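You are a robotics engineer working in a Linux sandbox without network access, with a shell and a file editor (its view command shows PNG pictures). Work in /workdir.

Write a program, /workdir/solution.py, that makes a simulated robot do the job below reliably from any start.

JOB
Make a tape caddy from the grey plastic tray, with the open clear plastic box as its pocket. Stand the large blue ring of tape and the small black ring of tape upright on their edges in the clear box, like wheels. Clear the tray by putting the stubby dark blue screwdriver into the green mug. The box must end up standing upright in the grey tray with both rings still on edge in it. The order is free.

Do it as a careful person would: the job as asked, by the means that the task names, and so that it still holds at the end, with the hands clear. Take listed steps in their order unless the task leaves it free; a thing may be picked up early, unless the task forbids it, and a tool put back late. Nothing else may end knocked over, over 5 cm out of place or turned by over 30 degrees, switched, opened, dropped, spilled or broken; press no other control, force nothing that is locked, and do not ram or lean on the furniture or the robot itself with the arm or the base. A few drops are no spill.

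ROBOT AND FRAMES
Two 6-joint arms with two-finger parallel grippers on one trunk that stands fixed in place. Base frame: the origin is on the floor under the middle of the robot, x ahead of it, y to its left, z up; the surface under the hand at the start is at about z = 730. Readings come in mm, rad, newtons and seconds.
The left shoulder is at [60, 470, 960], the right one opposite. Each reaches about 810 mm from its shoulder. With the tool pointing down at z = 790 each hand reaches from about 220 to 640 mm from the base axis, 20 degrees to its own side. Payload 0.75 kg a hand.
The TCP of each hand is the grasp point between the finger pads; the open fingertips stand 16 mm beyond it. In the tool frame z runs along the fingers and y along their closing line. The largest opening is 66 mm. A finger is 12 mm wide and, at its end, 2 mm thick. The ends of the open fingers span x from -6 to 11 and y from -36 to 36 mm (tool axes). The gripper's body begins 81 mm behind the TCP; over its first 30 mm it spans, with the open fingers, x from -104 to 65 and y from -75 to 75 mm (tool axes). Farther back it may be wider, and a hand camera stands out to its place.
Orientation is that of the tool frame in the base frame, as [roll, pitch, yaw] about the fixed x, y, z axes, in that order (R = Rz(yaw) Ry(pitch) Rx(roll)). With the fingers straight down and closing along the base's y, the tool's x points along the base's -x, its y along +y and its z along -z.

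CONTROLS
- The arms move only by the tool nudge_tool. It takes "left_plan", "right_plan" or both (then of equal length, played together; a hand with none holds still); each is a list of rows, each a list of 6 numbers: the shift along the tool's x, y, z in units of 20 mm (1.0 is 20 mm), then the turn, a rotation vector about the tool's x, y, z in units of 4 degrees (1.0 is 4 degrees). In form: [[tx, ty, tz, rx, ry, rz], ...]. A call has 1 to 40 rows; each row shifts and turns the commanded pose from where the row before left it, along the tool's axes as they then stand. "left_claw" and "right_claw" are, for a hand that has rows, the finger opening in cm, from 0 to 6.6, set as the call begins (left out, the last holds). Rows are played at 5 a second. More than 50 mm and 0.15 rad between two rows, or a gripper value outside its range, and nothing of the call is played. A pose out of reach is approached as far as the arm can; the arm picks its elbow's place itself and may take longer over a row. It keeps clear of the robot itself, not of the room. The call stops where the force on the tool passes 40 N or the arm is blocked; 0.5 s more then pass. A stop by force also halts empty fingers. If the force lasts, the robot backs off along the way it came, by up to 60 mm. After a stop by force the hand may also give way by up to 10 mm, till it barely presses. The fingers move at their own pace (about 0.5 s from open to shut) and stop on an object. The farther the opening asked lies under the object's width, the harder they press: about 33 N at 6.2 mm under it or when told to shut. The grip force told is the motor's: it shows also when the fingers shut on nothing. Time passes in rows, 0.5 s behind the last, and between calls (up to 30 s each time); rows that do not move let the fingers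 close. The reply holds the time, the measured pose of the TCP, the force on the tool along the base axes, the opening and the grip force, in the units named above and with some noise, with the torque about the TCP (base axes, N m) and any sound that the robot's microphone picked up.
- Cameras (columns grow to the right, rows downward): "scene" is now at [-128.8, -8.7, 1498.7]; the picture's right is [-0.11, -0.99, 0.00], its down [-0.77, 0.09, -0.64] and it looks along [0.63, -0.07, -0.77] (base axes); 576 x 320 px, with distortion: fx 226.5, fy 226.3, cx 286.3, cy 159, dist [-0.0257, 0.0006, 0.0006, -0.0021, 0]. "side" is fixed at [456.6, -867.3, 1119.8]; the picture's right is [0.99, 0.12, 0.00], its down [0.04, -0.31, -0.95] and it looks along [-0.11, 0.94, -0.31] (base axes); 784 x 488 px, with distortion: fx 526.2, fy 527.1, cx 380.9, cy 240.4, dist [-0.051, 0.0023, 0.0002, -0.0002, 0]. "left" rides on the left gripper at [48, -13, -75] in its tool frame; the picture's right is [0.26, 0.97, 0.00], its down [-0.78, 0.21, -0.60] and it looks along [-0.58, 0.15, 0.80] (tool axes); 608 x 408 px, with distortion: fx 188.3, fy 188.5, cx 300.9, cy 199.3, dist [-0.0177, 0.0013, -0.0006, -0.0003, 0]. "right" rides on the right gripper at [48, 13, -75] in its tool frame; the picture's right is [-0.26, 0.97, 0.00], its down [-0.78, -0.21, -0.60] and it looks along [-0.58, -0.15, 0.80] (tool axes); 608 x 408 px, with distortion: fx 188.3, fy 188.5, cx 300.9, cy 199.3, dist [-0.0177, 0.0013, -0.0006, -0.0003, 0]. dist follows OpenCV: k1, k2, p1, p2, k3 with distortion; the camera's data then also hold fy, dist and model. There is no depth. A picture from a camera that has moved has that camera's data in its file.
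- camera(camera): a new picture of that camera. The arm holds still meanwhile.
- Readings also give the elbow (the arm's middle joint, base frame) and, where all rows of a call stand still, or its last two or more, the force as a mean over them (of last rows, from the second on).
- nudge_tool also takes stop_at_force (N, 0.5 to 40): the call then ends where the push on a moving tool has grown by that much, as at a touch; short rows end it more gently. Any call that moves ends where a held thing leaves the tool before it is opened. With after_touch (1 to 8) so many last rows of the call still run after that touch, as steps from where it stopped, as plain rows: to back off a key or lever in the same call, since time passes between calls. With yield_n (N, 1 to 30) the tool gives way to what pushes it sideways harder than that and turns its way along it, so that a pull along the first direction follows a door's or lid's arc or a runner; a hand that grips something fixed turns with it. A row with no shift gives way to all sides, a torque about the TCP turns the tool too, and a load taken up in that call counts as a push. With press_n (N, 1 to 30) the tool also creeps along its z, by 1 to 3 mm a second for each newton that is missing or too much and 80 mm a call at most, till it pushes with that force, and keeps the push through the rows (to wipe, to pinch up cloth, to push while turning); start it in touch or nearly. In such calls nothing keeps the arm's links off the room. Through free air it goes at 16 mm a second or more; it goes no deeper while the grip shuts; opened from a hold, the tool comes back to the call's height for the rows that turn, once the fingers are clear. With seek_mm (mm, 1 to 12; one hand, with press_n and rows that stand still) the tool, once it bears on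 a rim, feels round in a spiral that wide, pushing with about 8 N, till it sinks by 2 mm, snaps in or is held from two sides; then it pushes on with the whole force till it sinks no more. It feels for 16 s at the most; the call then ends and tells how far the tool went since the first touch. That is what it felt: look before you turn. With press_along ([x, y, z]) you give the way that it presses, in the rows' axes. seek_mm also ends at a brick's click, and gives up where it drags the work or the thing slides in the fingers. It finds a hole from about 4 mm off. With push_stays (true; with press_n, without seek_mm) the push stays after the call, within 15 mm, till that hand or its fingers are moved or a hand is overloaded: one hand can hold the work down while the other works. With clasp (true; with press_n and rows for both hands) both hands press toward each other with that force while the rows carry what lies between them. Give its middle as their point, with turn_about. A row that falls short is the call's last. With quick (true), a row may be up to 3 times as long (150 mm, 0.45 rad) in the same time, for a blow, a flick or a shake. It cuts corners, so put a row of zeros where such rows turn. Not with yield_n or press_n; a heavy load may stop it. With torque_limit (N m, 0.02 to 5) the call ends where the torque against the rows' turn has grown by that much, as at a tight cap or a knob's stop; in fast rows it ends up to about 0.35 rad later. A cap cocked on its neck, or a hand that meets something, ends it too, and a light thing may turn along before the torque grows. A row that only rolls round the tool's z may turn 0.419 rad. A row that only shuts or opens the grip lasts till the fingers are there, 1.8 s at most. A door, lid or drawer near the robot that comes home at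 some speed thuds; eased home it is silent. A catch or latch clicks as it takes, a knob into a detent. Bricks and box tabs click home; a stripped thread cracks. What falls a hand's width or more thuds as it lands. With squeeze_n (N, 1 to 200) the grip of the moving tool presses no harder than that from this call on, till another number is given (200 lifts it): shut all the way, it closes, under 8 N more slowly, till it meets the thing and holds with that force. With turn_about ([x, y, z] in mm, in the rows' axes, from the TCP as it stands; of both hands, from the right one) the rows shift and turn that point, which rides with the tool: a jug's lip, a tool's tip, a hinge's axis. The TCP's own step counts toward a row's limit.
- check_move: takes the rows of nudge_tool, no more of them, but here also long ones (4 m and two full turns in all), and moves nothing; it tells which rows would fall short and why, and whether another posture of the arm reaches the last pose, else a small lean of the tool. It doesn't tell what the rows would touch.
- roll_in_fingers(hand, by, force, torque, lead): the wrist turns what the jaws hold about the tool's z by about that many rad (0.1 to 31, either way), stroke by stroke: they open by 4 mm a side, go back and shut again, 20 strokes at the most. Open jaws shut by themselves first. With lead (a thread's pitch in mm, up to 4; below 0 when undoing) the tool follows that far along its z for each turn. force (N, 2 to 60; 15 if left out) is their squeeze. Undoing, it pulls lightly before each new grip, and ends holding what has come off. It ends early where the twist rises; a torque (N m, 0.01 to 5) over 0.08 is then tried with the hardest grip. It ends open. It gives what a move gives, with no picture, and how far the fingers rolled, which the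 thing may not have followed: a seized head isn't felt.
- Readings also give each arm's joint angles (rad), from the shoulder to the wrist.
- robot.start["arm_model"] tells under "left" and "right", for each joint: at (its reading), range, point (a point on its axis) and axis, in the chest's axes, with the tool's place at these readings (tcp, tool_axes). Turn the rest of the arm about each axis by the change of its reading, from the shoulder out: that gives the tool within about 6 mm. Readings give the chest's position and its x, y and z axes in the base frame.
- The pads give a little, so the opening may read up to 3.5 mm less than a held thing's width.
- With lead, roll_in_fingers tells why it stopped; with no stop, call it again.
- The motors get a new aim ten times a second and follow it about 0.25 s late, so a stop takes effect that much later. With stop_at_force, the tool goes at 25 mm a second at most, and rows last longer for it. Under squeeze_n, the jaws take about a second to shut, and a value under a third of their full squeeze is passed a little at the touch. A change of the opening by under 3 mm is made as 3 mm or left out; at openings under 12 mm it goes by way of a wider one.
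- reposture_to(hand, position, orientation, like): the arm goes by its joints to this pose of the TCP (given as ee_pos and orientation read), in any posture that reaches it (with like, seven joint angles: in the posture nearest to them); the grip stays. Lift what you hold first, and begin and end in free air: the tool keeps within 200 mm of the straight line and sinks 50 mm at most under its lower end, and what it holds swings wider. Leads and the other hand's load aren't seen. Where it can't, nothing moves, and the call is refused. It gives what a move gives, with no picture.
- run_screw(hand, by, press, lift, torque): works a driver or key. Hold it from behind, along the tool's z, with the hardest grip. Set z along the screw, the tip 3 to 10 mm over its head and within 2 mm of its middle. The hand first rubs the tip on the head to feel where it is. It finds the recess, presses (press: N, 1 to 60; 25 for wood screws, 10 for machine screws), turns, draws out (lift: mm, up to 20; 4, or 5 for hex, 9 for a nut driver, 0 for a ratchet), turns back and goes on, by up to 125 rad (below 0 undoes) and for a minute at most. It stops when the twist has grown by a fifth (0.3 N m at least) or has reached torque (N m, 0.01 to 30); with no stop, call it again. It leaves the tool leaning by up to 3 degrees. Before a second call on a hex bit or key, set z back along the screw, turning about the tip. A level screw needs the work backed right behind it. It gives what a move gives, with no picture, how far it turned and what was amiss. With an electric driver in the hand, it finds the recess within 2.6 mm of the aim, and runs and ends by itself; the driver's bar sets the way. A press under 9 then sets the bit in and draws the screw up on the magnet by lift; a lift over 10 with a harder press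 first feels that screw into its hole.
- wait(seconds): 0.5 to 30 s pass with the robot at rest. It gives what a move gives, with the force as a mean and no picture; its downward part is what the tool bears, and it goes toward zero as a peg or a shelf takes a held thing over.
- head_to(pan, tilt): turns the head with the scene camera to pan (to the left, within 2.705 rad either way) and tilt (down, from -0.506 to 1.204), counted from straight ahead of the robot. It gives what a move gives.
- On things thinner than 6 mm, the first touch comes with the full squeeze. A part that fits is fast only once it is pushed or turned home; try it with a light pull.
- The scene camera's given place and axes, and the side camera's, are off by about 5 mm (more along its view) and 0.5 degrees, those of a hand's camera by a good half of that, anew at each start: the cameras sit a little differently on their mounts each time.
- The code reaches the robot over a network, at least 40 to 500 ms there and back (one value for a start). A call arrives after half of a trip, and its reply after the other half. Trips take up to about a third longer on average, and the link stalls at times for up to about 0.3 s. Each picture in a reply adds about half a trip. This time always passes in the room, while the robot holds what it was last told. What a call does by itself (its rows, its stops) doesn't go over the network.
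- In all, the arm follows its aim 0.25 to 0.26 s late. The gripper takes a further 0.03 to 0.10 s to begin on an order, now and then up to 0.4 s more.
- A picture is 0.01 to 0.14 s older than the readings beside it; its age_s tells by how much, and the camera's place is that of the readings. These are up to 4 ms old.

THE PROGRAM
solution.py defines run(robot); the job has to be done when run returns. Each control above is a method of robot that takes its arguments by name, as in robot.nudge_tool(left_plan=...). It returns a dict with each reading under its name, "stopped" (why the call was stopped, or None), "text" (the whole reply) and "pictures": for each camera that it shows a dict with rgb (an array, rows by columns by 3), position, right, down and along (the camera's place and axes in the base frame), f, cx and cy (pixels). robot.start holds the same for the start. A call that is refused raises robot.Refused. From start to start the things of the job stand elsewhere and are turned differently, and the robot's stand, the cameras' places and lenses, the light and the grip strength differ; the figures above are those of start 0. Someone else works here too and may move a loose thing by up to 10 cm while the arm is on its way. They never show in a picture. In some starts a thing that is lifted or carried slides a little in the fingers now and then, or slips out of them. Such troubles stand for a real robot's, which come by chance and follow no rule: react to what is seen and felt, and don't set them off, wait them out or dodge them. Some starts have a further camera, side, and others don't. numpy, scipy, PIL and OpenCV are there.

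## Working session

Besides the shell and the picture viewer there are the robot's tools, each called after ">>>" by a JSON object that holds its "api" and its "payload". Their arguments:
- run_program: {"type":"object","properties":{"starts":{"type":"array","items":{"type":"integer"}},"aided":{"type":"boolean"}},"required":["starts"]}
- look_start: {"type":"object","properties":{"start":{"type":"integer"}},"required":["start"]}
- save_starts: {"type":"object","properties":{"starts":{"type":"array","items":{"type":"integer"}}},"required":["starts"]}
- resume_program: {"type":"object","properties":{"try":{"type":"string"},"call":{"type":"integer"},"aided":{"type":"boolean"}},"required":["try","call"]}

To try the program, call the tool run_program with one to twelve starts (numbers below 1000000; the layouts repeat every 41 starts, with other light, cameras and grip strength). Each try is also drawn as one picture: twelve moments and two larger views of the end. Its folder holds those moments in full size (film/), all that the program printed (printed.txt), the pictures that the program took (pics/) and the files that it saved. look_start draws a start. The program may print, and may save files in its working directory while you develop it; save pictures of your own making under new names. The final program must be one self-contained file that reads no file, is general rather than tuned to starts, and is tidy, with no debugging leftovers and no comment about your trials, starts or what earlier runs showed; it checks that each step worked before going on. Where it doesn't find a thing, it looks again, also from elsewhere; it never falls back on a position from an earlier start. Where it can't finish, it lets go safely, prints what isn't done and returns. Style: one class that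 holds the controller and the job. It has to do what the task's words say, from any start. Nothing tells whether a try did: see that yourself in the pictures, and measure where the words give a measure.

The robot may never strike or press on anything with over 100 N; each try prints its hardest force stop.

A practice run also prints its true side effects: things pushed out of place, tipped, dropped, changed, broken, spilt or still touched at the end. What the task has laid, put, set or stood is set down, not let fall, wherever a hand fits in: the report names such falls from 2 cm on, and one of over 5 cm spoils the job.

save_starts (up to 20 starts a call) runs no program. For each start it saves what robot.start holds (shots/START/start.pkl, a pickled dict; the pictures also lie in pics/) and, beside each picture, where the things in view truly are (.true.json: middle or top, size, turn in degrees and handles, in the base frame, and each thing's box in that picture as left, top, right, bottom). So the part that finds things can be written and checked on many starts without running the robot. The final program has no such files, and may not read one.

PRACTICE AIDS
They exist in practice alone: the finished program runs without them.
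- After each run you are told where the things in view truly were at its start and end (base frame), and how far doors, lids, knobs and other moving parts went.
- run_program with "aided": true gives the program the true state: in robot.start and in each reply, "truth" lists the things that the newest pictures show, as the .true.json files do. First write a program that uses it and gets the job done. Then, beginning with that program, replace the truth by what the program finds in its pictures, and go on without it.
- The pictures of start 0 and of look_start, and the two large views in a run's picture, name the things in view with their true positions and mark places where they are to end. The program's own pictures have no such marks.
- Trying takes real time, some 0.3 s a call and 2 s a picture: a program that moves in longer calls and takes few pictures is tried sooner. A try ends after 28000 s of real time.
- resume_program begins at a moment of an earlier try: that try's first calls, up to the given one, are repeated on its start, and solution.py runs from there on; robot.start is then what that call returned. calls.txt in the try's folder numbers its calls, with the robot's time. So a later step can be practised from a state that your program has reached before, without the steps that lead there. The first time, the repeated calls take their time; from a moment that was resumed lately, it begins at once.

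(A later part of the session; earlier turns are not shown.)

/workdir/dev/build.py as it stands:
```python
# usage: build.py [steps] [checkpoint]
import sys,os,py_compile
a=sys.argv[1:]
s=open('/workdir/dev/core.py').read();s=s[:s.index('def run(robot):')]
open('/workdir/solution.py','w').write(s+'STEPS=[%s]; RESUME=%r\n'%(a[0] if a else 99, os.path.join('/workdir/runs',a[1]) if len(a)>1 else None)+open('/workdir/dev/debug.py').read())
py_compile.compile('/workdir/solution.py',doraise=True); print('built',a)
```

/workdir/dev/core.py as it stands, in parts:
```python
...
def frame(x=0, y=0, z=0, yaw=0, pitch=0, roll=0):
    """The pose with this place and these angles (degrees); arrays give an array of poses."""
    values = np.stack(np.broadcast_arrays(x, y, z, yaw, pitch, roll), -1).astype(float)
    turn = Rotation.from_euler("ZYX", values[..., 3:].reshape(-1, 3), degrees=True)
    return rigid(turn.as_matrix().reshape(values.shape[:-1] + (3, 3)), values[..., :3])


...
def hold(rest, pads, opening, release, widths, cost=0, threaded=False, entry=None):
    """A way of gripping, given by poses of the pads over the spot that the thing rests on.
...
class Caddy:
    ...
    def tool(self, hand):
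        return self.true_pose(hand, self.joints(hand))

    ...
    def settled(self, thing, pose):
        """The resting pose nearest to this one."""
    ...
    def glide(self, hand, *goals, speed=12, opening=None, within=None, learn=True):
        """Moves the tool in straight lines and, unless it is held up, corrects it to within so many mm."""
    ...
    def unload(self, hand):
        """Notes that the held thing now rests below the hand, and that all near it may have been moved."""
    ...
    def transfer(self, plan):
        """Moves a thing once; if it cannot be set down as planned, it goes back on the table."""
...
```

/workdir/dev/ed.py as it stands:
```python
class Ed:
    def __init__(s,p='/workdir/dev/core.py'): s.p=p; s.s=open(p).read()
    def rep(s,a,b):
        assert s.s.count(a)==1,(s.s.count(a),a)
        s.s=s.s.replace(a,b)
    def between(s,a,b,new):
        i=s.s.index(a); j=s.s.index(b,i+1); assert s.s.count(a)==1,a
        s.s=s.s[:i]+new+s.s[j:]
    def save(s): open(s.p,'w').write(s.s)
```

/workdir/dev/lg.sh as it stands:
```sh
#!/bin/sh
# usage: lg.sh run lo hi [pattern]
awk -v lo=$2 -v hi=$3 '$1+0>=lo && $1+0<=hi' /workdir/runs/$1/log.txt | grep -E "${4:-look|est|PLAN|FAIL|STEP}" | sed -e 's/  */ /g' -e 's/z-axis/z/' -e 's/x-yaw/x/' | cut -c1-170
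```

```bash
cd /workdir/dev; ./lg.sh 030_start62 217 262 'est|glide|FAIL|fingers|PLAN' | cut -c1-130
```

```text
217 fingers 24 24.0 [ 376.1 -180.7 782.3]
218 glide r [ 376.1 -180.7 837.3] az-70 tilt28 xz0.4 err [ 0.7 -0.7 0.6] [ 0.4 -0.3 0.2] n1 F [-0.8 -1.1 -8.9] w 24.0
219 glide r [ 371.4 -167.3 883.7] az-70 tilt28 xz0.4 err [ 0.1 -0.5 0.4] [-0.2 -0.1 0.1] n1 F [-0.3 -2. -9. ] w 65.9
220 est [ 416.5 -181.6 730. ] z 28.4 0.0 x -88.7 | true [415.0, -178.0, 760.0] -89.0 0 [730.0, 791.0]
220 PLAN black ring right table hold 2 cost 3.05 [ 660.2 -150.5 752. ] az12 tilt34 xz0.6 cpu 12
222 est [ 667. -149.1 747.7] z -141.5 0.1 x 2.7 | true [417.0, -184.0, 743.0] 174.0 0 [734.0, 753.0]
222 FAILED the black ring is not where it was
223 glide r [ 607.7 -160.7 887.6] az12 tilt34 xz0.6 err [ 0.1 -0.8 -1.5] [-0.1 -0.4 -0.1] n1 F [-1.5 -0.1 -8.2] w 65.9
```

```bash
cd /workdir/dev; python3 - <<'EOF'
from ed import Ed
e=Ed()
e.rep('''        thing.checked = False
        self.glide(hand, tool @ hold.entry @ frame(z=-26)''','''        self.unsettle(thing)
        self.glide(hand, tool @ hold.entry @ frame(z=-26)''')
e.between('''    def unload(self, hand):''','''    def transfer(self, plan):''','''    def unload(self, hand):
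        """Notes that the held thing now rests below the hand."""
        thing = hand.held
        thing.pose = self.settled(thing, self.tool(hand) @ inv(hand.grip))
        hand.held, thing.carried = None, False
        self.unsettle(thing)
        return thing

    def unsettle(self, thing):
        """Notes that a thing and all near it may have been moved."""
        for other in self.things:
            if other.pose is not None and other is not self.tray and norm((other.pose - thing.pose)[:2, 3]) < 90:
                other.checked = False

''')
e.save()
EOF
python3 build.py 1 030_start62/ck223.pkl
```

```text
built ['1', '030_start62/ck223.pkl']
```

>>> {"api": "resume_program", "payload": {"try": "030_start62", "call": 223, "aided": true}}

```text
start 62: the program ran to its end; ended at 493 s after 2 calls; force stops 0; side effects: none; picture: runs/031_start62/film.png
truly, at the start (base frame, mm): masking tape middle [360.0, 42.0, 742.0], turned 95.0 degrees; spares box top [362.0, -222.0, 734.0], turned 163.0 degrees; insulating tape middle [480.0, -340.0, 739.0], turned -93.0 degrees; stubby screwdriver middle [660.0, -150.0, 750.0], turned 180.0 degrees; mug middle [596.0, 285.0, 777.0], turned -35.0 degrees; spares box middle [362.0, -222.0, 760.0], turned 163.0 degrees; ball tray top [660.0, -150.0, 734.0], turned -90.0 degrees; lid middle [400.0, -450.0, 748.0], turned 180.0 degrees; sponge middle [595.0, 130.0, 746.0]
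truly, at the end (base frame, mm): masking tape middle [360.0, 42.0, 742.0], turned 95.0 degrees; spares box top [416.0, -180.0, 734.0], turned -88.0 degrees; insulating tape middle [419.0, -219.0, 743.0], turned -179.0 degrees; stubby screwdriver middle [586.0, 301.0, 784.0], turned 63.0 degrees; mug middle [596.0, 285.0, 777.0], turned -35.0 degrees; spares box middle [416.0, -180.0, 760.0], turned -88.0 degrees; ball tray top [660.0, -151.0, 734.0], turned -90.0 degrees; lid middle [400.0, -450.0, 748.0], turned 180.0 degrees
truly, parts that move: top pedestal drawer slides from 0 (shut) to 455 (open) mm: 0 at the start, 0 to 0 on the way, 0 at the end
not done: the box is not seen to stand in the tray
not done: the black ring is not seen to stand in the box
not done: the blue ring is not seen to stand in the box
```

```bash
cd /workdir/dev; ./lg.sh 031_start62 217 262 'est|glide|FAIL|fingers|PLAN' | cut -c1-130
```

```text
(no output)
```

```bash
cd /workdir/dev; ls; wc -l core.py; ls /workdir
```

```text
b1.py
b3.py
bak
bench.py
build.py
cal0.pkl
cal1.pkl
cal3.pkl
cal8.pkl
ck.py
cl.py
common.py
core.py
debug.py
ed.py
exp2.py
exp3.py
fe.py
fe2.py
fin.py
fit1.py
gap.py
jq.py
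jq2.py
kin.py
lg.sh
list.py
list2.py
m.png
m2.png
mo.py
off.py
p1.py
p2.py
prof.npy
q1.py
rp.py
st.py
t1.py
t10.py
t11.py
t12.py
t2.py
t3.py
t4.py
t5.py
t6.py
t7.py
t8.py
t9.py
u1.py
u2.py
u3.py
u4.py
u5.py
v1.py
v2.py
v3.py
v4.py
vp.py
w1.py
w2.py
w3.py
x1.py
x2.py
xb.py
1235 core.py
__pycache__
data
dev
pics
runs
shots
solution.py
start0
```

```bash
cd /workdir/dev; sed -n 1,420p core.py
```

```text
"""Make a tape caddy: screwdriver into the mug, box into the tray, both rings on edge in the box.

Lengths are in mm. Poses are 4 x 4 matrices, small motions are six numbers (turn in rad, shift).
"""
from types import SimpleNamespace as Record

import cv2
import numpy as np
from numpy.linalg import inv, norm
from scipy.spatial.transform import Rotation

TABLE = 730.0
DEGREE = np.pi / 180
UPPER_ARM, FOREARM, HAND = 305.9, 300.0, 199.8
JOINT_LOW = np.array([-2.9, -1.0, 0.42, -2.9, 0.3, -2.95])
JOINT_HIGH = np.array([2.9, 1.36, 2.7, 2.9, 2.1, 2.95])
BLUE, DARK, GREEN, FAINT, HAZE = range(5)
PAD = np.array([3.0, 0, 8])
CELL, MAP_CORNER, MAP_SHAPE = 5, np.array([0, -900]), (200, 360)
MARGINS = (0, 5, 10, 15, 20, 30)
LEVER = np.array([100, 100, 100, 1, 1, 1])
WORKSPACE = (500, -160), (310, 580)
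NO_MATCH = Record(quality=0, seen=0, score=0)
STRONGEST = np.array([np.inf, np.inf, np.inf, 10, 14])
ALWAYS, NEVER = np.array([0, 0, 0, 1.0]), np.array([0, 0, 0, -1.0])


def rigid(rotation, position):
    pose = np.zeros(np.shape(position)[:-1] + (4, 4))
    pose[..., :3, :3], pose[..., :3, 3], pose[..., 3, 3] = rotation, position, 1
    return pose


def frame(x=0, y=0, z=0, yaw=0, pitch=0, roll=0):
    """The pose with this place and these angles (degrees); arrays give an array of poses."""
    values = np.stack(np.broadcast_arrays(x, y, z, yaw, pitch, roll), -1).astype(float)
    turn = Rotation.from_euler("ZYX", values[..., 3:].reshape(-1, 3), degrees=True)
    return rigid(turn.as_matrix().reshape(values.shape[:-1] + (3, 3)), values[..., :3])


def frames(**choices):
    """The poses for all combinations of the given choices."""
    grids = np.meshgrid(*choices.values(), indexing="ij")
    return frame(**{name: grid.ravel() for name, grid in zip(choices, grids)})


def twist(motion):
    return rigid(Rotation.from_rotvec(motion[..., :3]).as_matrix(), motion[..., 3:])


def untwist(pose):
    return np.concatenate([Rotation.from_matrix(pose[..., :3, :3]).as_rotvec(), pose[..., :3, 3]], -1)


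def adjoint(pose):
    """Carries a small motion from the pose's own axes into its parent's."""
    turn = pose[:3, :3]
    return np.block([[turn, 0 * turn], [np.cross(pose[:3, 3], turn.T).T, turn]])


def apply(pose, points):
    return points @ np.swapaxes(pose[..., :3, :3], -1, -2) + pose[..., None, :3, 3]


def apart(pose, others):
    """How much poses differ, with a turn counted as the shift that it causes at a hand's length."""
    return norm(untwist(inv(pose) @ others) * LEVER, axis=-1)


def variances(turn, shift):
    return np.diag(np.r_[np.ones(3) * turn * DEGREE, np.ones(3) * shift] ** 2)


def outline(half, radius, step=7.0):
    """Centres of curvature and headings of the normals around a rounded rectangle."""
    corners = np.array(half) * [[1, 1], [-1, 1], [-1, -1], [1, -1], [1, 1]]
    count = max(4, round(radius * np.pi / 2 / step))
    rows = []
    for k in range(4):
        rows += [(*corners[k], (k + (i + 0.5) / count) * np.pi / 2, np.pi / 4 / count) for i in range(count)]
        run = corners[k + 1] - corners[k]
        pieces = int(norm(run) / step)
        rows += [(*(corners[k] + run * (i + 0.5) / pieces), (k + 1) * np.pi / 2, 0) for i in range(pieces)]
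    rows = np.array(rows)
    return rows[:, :2], rows[:, 2], rows[:, 3]


def around(heading, radial, axial):
    return np.c_[radial * np.cos(heading), radial * np.sin(heading), axial + 0 * heading]


def edge_rows(points, tangents, left, right, channel, sign):
    """Edge samples. One is seen where just one of the faces beside it looks at the camera."""
    planes = [np.tile(face, (len(points), 1)) if np.ndim(face) == 1
              else np.c_[face, -np.sum(face * points, 1)] for face in (left, right)]
    return np.c_[points, tangents, planes[0], planes[1], np.tile([channel, sign, np.inf], (len(points), 1))]


def nearby(rows):
    """Marks edge samples as fine detail that shows only from close by."""
    return np.c_[rows[:, :-1], np.full(len(rows), 330)]


def loop(radius, height, channel, sign, half=(0, 0), angles=(None, 90), step=7.0):
    """A closed line with a contrast across it, seen from between two angles off the shape's axis."""
    centres, heading, _ = outline(half, radius, step)
    points = np.c_[centres, 0 * heading] + around(heading, radius, height)
    right, left = (NEVER if angle is None else around(heading, -np.cos(angle * DEGREE), np.sin(angle * DEGREE))
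                   for angle in angles)
    return edge_rows(points, around(heading + np.pi / 2, 1, 0), left, right, channel, sign)


def shell(profile, channel, half=(0, 0), step=7.0):
    """The possible silhouette of a body whose profile (radius, height) is swept round an outline."""
    profile = np.array(profile, float)
    centres, heading, facet = outline(half, profile[:, 0].max(), step)
    base = np.c_[centres, 0 * heading]
    runs = np.diff(profile, axis=0)
    normals = np.r_[[[0, -1]], runs[:, ::-1] * [1, -1], [[0, 1]]]
    rows = [edge_rows(base + around(heading, *corner), around(heading + np.pi / 2, 1, 0),
                      around(heading, *normals[i + 1]), around(heading, *normals[i]), channel, 1)
            for i, corner in enumerate(profile)]
    for corner, run, normal in zip(profile, runs, normals[1:]):
        pieces = max(1, round(norm(run) / step))
        for i in range(pieces):
            points = base + around(heading, *(corner + run * (i + 0.5) / pieces))
            rows.append(edge_rows(points, around(heading, *run), around(heading - facet, *normal),
                                  around(heading + facet, *normal), channel, 1)[facet > 0])
    return np.vstack(rows)


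def hold(rest, pads, opening, release, widths, cost=0, threaded=False, entry=None):
    """A way of gripping, given by poses of the pads over the spot that the thing rests on.

    A threaded grip has a finger through a ring's hole; the entry is a waypoint just before the grip.
    """
    return Record(grips=inv(rest) @ pads.reshape(-1, 4, 4) @ frame(*-PAD), opening=opening, release=release,
                  widths=widths, cost=cost, threaded=threaded, entry=frame() if entry is None else entry)


def make_ring(name, radius, core, width, channel, tint):
    small, flat, upright = core < 30, frame(z=width / 2), frame(z=radius, pitch=90)
    heading = outline((0, 0), core, radius / 7)[1]
    holes = np.vstack([edge_rows(around(heading, core, side * width / 2), around(heading + np.pi / 2, 1, 0),
                                 np.array([0, 0, side, -width / 2 - 70]), NEVER, channel, -side) for side in (1, -1)])
    edges = [shell([(radius, -width / 2), (radius, width / 2)], channel, step=radius / 7),
             nearby(holes) if small else holes]
    walls = frames(y=(radius + core - 3) / 2 * np.array([-1, 1]), z=[14.5], pitch=[148, 154, 180, 206, 212])
    holds = [hold(upright, frame(z=2 * radius - 0.88 * (radius - core), yaw=90, pitch=180), 66,
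                  width + (9 if small else 20), (width - 5, width + 3)),
             hold(flat, walls, *((28, 26) if small else (42, 40)), (radius - core - 4, radius - core + 9),
                  cost=3 * small, threaded=True)]
    if small:
        holds.append(hold(flat, frames(z=[13], pitch=[210, 214]), 66, 66, (2 * radius - 6, 2 * radius + 2),
                          entry=frame(pitch=-212) @ frame(x=28) @ frame(pitch=212)))
    return Record(name=name, edges=np.vstack(edges), radius=radius, width=width, tint=(channel, tint),
                  sure=0.82 if small else 0.7, rough=0.5, rests=[(flat, 0), (upright, 180)], holds=holds,
                  symmetry=frames(yaw=np.arange(0, 360, 12), roll=[0, 180]))


def make_driver():
    profile, rest = [(9, -5), (13.5, -2), (13, 6), (16.5, 18), (18, 31), (16, 41), (9, 47)], frame(z=16.5, pitch=90)
    grip, collar = shell(profile, DARK, step=5), shell(profile, BLUE, step=5)
    edges = [grip[grip[:, 2] > 6.5], collar[collar[:, 2] < 5.5], shell([(2.8, -47.5), (2.8, -33)], DARK, step=4),
             nearby(loop(13, 6.5, BLUE, -1, angles=(None, 170), step=5))]
    handle = frames(x=[26], z=[15], yaw=[0, 180], pitch=[138, 144, 152, 165, 180, 195, 208, 218])
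    shaft = frame(x=-26, z=16, yaw=[0, 0, 0, 180, 180, 180], pitch=[145, 150, 155, 205, 210, 215])
    return Record(name="screwdriver", edges=np.vstack(edges), radius=48, tint=(BLUE, 1.5), sure=0.62, rough=1.5,
                  rests=[(rest, 360)], symmetry=frames(yaw=[0, -10, 10]),
                  holds=[hold(rest, handle, 54, 54, (24, 40)),
                         hold(rest, shaft, 36, 16, (1.5, 10), cost=np.repeat([2.5, 1], 3))])


def make_box():
    edges = [loop(24.6, 59, HAZE, 1, (57, 21), (-89, 15)), nearby(loop(22.3, 59, FAINT, -1, (57, 21), (-89, 22))),
             loop(22.8, 60, FAINT, -1, (57, 21), (22, 89)), nearby(loop(19.2, 56.5, FAINT, 1, (57, 21), (-75, 8))),
             loop(14, 9, FAINT, -1, (54, 18), (-45, 18)), loop(17.5, 3, HAZE, 1, (54, 18), (8, 89))]
    walls = frames(x=[-25, 0, 25], y=[-38], z=[45], roll=[10])[:, None] @ frames(
        yaw=[0, 180], pitch=[154, 172, 188, 198, 206, 214])
    cost = np.repeat([0.4, 0, 0.4], 12) + np.tile([2, 0.3, 0, 0, 0, 0], 6)
    return Record(name="box", edges=np.vstack(edges), radius=88, tint=(FAINT, -99), sure=0.56, rough=1.0,
                  rests=[(frame(), 180)], symmetry=frames(yaw=[0, 180]), inside=(75, 40), height=61,
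                  holds=[hold(frame(), walls, 36, 24, (1.5, 12), cost)])


def job_things():
    """The things' edges and colours, grips, and ways of resting, each with the turn after which it repeats."""
    wall = shell([(36.5, 2), (40, 92)], DARK)
    rims = [loop(38.9, 94, DARK, -1, angles=(-10, 89)), loop(36.2, 93.6, DARK, 1, angles=(-60, 60))]
    tray = Record(name="tray", edges=shell([(11, 0), (14, 32)], DARK, (86, 61), 10), tint=(DARK, -0.6), sure=0.65,
                  rough=1.0, rests=[(frame(), 180)], inside=(97, 72), height=32)
    mug = Record(name="mug", edges=np.vstack([wall[wall[:, 2] < 90], *rims]), tint=(GREEN, 3), sure=0.56,
                 rough=1.0, rests=[(frame(), 0)], inside=35, height=95)
    return [tray, make_ring("blue ring", 55.8, 41.6, 25, BLUE, 2.5), make_ring("black ring", 31, 20.7, 19, DARK, 4),
            mug, make_driver(), make_box()]


def finger_lines(width):
    """Per finger, the ends of its tip edge, inner edge and outer edge as the hand camera sees them."""
    ends = np.array([[15.22, 0.27, 18.06], [5.77, -0.14, 14.86], [4.12, -1.48, 28.93],
                     [-26.14, 6.61, -56.56], [19.58, 22.93, -35.64], [4.91, -4.19, 32.92]])
    return [((ends + [0, width / 2, 0]) * [1, side, 1]).reshape(3, 2, 3) for side in (-1, 1)]


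def finger_edges(width):
    rows = []
    for side, lines in zip((-1, 1), finger_lines(width)):
        for (a, b), span in zip(lines, ((0.3, 0.7, 3), (0.08, 0.8, 10), (0.25, 0.93, 10))):
            points = a + np.linspace(*span)[:, None] * (b - a)
            rows.append(edge_rows(points, np.tile((b - a) * side, (len(points), 1)), ALWAYS, NEVER, DARK, 1))
    return np.vstack(rows)


def finger_points(width):
    sections = np.array([[-80, -26, 24, 7, 30], [-57, -26, 24, 6.6, 30], [-35, -19, 20, 4.5, 23], [16, -4, 10, 0, 2.5]])
    rows = [[np.interp(z, sections[:, 0], column) for column in sections.T] for z in range(-80, 17, 12)]
    return np.array([[x, side * (width / 2 + y), z] for z, *spans in rows
                     for x in spans[:2] for y in spans[2:] for side in (-1, 1)])


def hand_points(side):
    """Points on the gripper's body: rail, camera, camera bracket and wrist."""
    blocks = [frames(x=[-28, 4, 36], y=np.linspace(-75, 75, 9), z=[-81, -111]),
              frames(x=[36, 50, 64], y=side * 13 + np.array([-14, 0, 14]), z=[-64, -90]),
              frames(x=[-106, -86, -66], y=[-24, 0, 24], z=[-95, -130]),
              frames(yaw=np.arange(0, 360, 45), z=np.arange(-240, -120, 28)) @ frame(x=36)]
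    return np.vstack([block[:, :3, 3] for block in blocks])


class Failed(Exception):
    """A step did not work out; the job goes on from what is seen next."""


class Caddy:
    def __init__(self, robot):
        self.robot = robot
        self.reading = robot.start
        self.things = job_things()
        self.tray, self.blue, self.black, self.mug, self.driver, self.box = self.things
        for thing in self.things:
            thing.pose, thing.mark, thing.tried = None, None, []
            thing.carried, thing.checked, thing.lost = False, False, False
            thing.body = np.unique(thing.edges[:, :3].round(), axis=0)
        self.mug.body = np.vstack([self.mug.body, loop(68, 75, DARK, 1)[:, :3]])
        self.driver.holder, self.box.holder = self.mug, self.tray
        self.black.holder = self.blue.holder = self.box
        self.clutter = np.zeros(MAP_SHAPE, np.float32)
        self.errors, self.prior, self.covariance = np.zeros(0), np.zeros((0, 0)), np.zeros((0, 0))
        self.sightings, self.views, self.whites = [], [], {}
        self.scene_slots = self.add_unknowns(variances(0.5, 5))
        self.right, self.left = self.hands = [self.make_hand(name) for name in ("right", "left")]

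    # ---------------------------------------------------------------- arms

    def make_hand(self, name):
        start = self.robot.start
        hand = Record(name=name, held=None, hold=None, grip=None, bias=np.zeros((2, 6)), aligned=False,
                      body=hand_points(1 if name == "right" else -1),
                      shoulder=np.array(start["arm_model"][name]["point"][1]) + start["chest position"])
        spread = np.r_[np.array([0.8, 0.6, 0.6, 2.5, 1.8, 2.8]) * DEGREE, 4, 4, 4, [0.2 * DEGREE] * 3, 3, 2.5, 3.5]
        hand.slots = self.add_unknowns(np.diag(spread ** 2))
        hand.command = self.read_pose(hand)
        hand.mount = inv(hand.command) @ self.told_pose(start["pictures"][name])
        return hand

    def read_pose(self, hand):
        turn = Rotation.from_euler("xyz", self.reading[hand.name + "_orientation"])
        return rigid(turn.as_matrix(), np.array(self.reading[hand.name + "_ee_pos"]))

    def width(self, hand):
        return self.reading[hand.name + "_width"]

    @staticmethod
    def forward(hand, joints):
        """The tool pose that the robot reads at these joint angles."""
        q = np.moveaxis(joints, -1, 0) / DEGREE
        return (frame(*hand.shoulder, yaw=q[0], pitch=q[1]) @ frame(z=UPPER_ARM, pitch=q[2])
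                @ frame(z=FOREARM, yaw=q[3], pitch=q[4]) @ frame(z=HAND, yaw=q[5]))

    @staticmethod
    def inverse(hand, pose):
        """Joint angles for tool poses as read, with the elbow up; out of reach the arm is straight."""
        wrist = pose[..., :3, 3] - HAND * pose[..., :3, 2] - hand.shoulder
        heading = np.arctan2(wrist[..., 1], wrist[..., 0])
        bend = np.arccos(np.clip((np.sum(wrist ** 2, -1) - UPPER_ARM ** 2 - FOREARM ** 2)
                                 / (2 * UPPER_ARM * FOREARM), -1, 1))
        lean = (np.arctan2(norm(wrist[..., :2], axis=-1), wrist[..., 2])
                - np.arctan2(FOREARM * np.sin(bend), UPPER_ARM + FOREARM * np.cos(bend)))
        rest = np.swapaxes(frame(yaw=heading / DEGREE, pitch=(lean + bend) / DEGREE), -1, -2) @ pose
        return np.stack([heading, lean, bend, np.arctan2(rest[..., 1, 2], rest[..., 0, 2]),
                         np.arccos(np.clip(rest[..., 2, 2], -1, 1)),
                         np.arctan2(rest[..., 2, 1], -rest[..., 2, 0])], -1)

    def true_pose(self, hand, joints, errors=None):
        errors = self.errors[hand.slots] if errors is None else errors
        return rigid(np.eye(3), errors[..., 6:9]) @ self.forward(hand, joints + errors[..., :6])

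    def joints_for(self, hand, pose):
        errors = self.errors[hand.slots]
        return self.inverse(hand, frame(*-errors[6:9]) @ pose) - errors[:6]

    def joints(self, hand):
        return self.inverse(hand, self.read_pose(hand))

    def tool(self, hand):
        return self.true_pose(hand, self.joints(hand))

    # ---------------------------------------------------------------- calibration

    def add_unknowns(self, covariance):
        """Makes room for more errors to be estimated, and returns their places."""
        old, new = len(self.errors), len(covariance)
        self.errors = np.r_[self.errors, np.zeros(new)]
        self.prior, self.covariance = np.pad(self.prior, (0, new)), np.pad(self.covariance, (0, new))
        self.prior[old:, old:], self.covariance[old:, old:] = inv(covariance), covariance
        return np.arange(old, old + new)

    def locate(self, view):
        """Sets the view's camera pose, how it changes with each error, and how uncertain it is."""
        view.slots = view.hand.slots if view.hand else self.scene_slots
        trials = self.errors[view.slots] + 1e-5 * np.eye(len(view.slots) + 1, len(view.slots), -1)
        base = self.true_pose(view.hand, view.joints, trials) @ view.hand.mount if view.hand else view.told
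        poses = base @ twist(trials[:, -6:])
        view.pose, view.slopes = poses[0], untwist(inv(poses[0]) @ poses[1:]).T / 1e-5
        view.doubt = view.slopes @ self.covariance[np.ix_(view.slots, view.slots)] @ view.slopes.T

    def note(self, view, thing, match, trusted):
        """Keeps a sighting of a resting thing; if a trusted one shows it moved, it becomes a new landmark."""
        lever = adjoint(inv(match.pose) @ view.pose)
        wobble = lever @ variances(0.15, 0.8) @ lever.T + variances(0.3, 0.4)
        information = match.information * 0.3 * match.quality ** 4
        weight = np.linalg.solve(np.eye(6) + information @ wobble, information)
        for fresh in (thing.mark is None, True):
            if fresh and not trusted:
                return
            if fresh:
                thing.mark = Record(pose=match.rest, slots=self.add_unknowns(self.freedom(match.rest, 100, 60)))
            slots = np.r_[view.slots, thing.mark.slots]
            slopes = np.c_[-lever @ view.slopes, np.eye(6)]
            miss = match.pull - untwist(inv(match.pose) @ thing.mark.pose @ twist(self.errors[thing.mark.slots]))
            doubt = slopes @ self.covariance[np.ix_(slots, slots)] @ slopes.T
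            if fresh or miss @ np.linalg.solve(np.eye(6) + weight @ doubt, weight @ miss) < 40:
                break
        self.sightings.append((slots, slopes, miss + slopes @ self.errors[slots], weight))
        self.calibrate()
        self.locate(view)

    def calibrate(self):
        """Fits the arms' and cameras' errors and the things' places to all sightings so far."""
        for turn in range(4):
            normal, pull = self.prior.copy(), np.zeros(len(self.errors))
            for slots, slopes, goal, weight in self.sightings:
                miss = goal - slopes @ self.errors[slots]
                weighted = slopes.T @ weight / (1 + (turn > 0) * miss @ weight @ miss / 20)
                normal[np.ix_(slots, slots)] += weighted @ slopes
                pull[slots] += weighted @ goal
            self.covariance = inv(normal)
            self.errors = self.covariance @ pull
        for thing in self.things:
            if thing.mark:
                thing.pose = thing.mark.pose @ twist(self.errors[thing.mark.slots])

    def calibrate_fingers(self, view):
        """Ties a hand's camera to its fingers, as they show against the table."""
        self.locate(view)
        tool = self.true_pose(view.hand, view.joints)
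        match = self.fit(Record(**{**vars(view), "hidden": view.hidden * 0}), finger_edges(view.width), 0, tool,
                         variances(0.3, 4), (14, 10, 6, 3, 3, 2))
        if match.quality > 0.5:
            slots, slopes = view.slots[-6:], -adjoint(inv(match.pose) @ view.pose)
            goal = match.pull - untwist(inv(match.pose) @ tool) + slopes @ self.errors[slots]
            weight = np.linalg.solve(np.eye(6) + match.information @ variances(0.1, 0.4), match.information)
            self.sightings.append((slots, slopes, goal, weight))
        return match.quality > 0.5

    # ---------------------------------------------------------------- pictures

    @staticmethod
    def told_pose(picture):
        axes = Rotation.from_matrix(np.array([picture["right"], picture["down"], picture["along"]]).T)
        return rigid(axes.as_matrix(), np.array(picture["position"]))

    def take(self, hand=None):
        name = hand.name if hand else "scene"
        return self.make_view(self.robot.camera(camera=name)["pictures"][name], hand)

    def make_view(self, picture, hand):
        """A picture without distortion, as contrast channels, with the fingers marked as hiding."""
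        lens = np.array([[picture["f"], 0, picture["cx"]], [0, picture.get("fy", picture["f"]), picture["cy"]],
                         [0, 0, 1]])
        rgb = cv2.undistort(picture["rgb"].astype(np.float32), lens, np.array(picture.get("dist", [0.0] * 5)))
        view = Record(hand=hand, lens=lens, told=self.told_pose(picture), hidden=np.ones(rgb.shape[:2], np.uint8))
        view.hidden[3:-3, 3:-3] = 0
        if hand:
            view.joints, view.width = self.inverse(hand, view.told @ inv(hand.mount)), self.width(hand)
        self.locate(view)
        if hand:
            self.hide_fingers(view)
        view.covered = view.hidden
        rgb = cv2.GaussianBlur(rgb, (0, 0), 0.7)
        colour = rgb / self.table_white(view, rgb)
        red, green, blue = np.moveaxis(colour, -1, 0)
        light = colour.mean(2)
        view.channels = np.dstack([np.maximum(blue - red, 0) / (light + 0.35) / 0.075, -np.log(red + 0.25) / 0.08,
                                   (green - (red + blue) / 2) / (light + 0.15) / 0.05, -np.log(light + 0.05) / 0.008,
                                   -np.log(np.abs(light - 0.8) + 0.2) / 0.024])
        view.bare = (light > 0.68) & (np.ptp(colour, axis=2) < 0.16)
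        return view

    def hide_fingers(self, view):
        mask = np.zeros_like(view.hidden)
        for tip, inner, outer in finger_lines(view.width):
            ends = np.array([outer[0], outer[0] + 0.8 * (outer[1] - outer[0]), tip[0], tip[1],
                             inner[0] + 0.2 * (inner[1] - inner[0]), inner[1]])
            corners = self.pixels(view, apply(self.true_pose(view.hand, view.joints), ends))[0]
            corners[[0, -1]] += 20 * (corners[[0, -1]] - corners[[1, -2]])
            cv2.fillConvexPoly(mask, cv2.convexHull(corners.round().astype(np.int32)), 1)
        view.hidden |= cv2.dilate(mask, np.ones((11, 11), np.uint8))

    def table_white(self, view, rgb):
```

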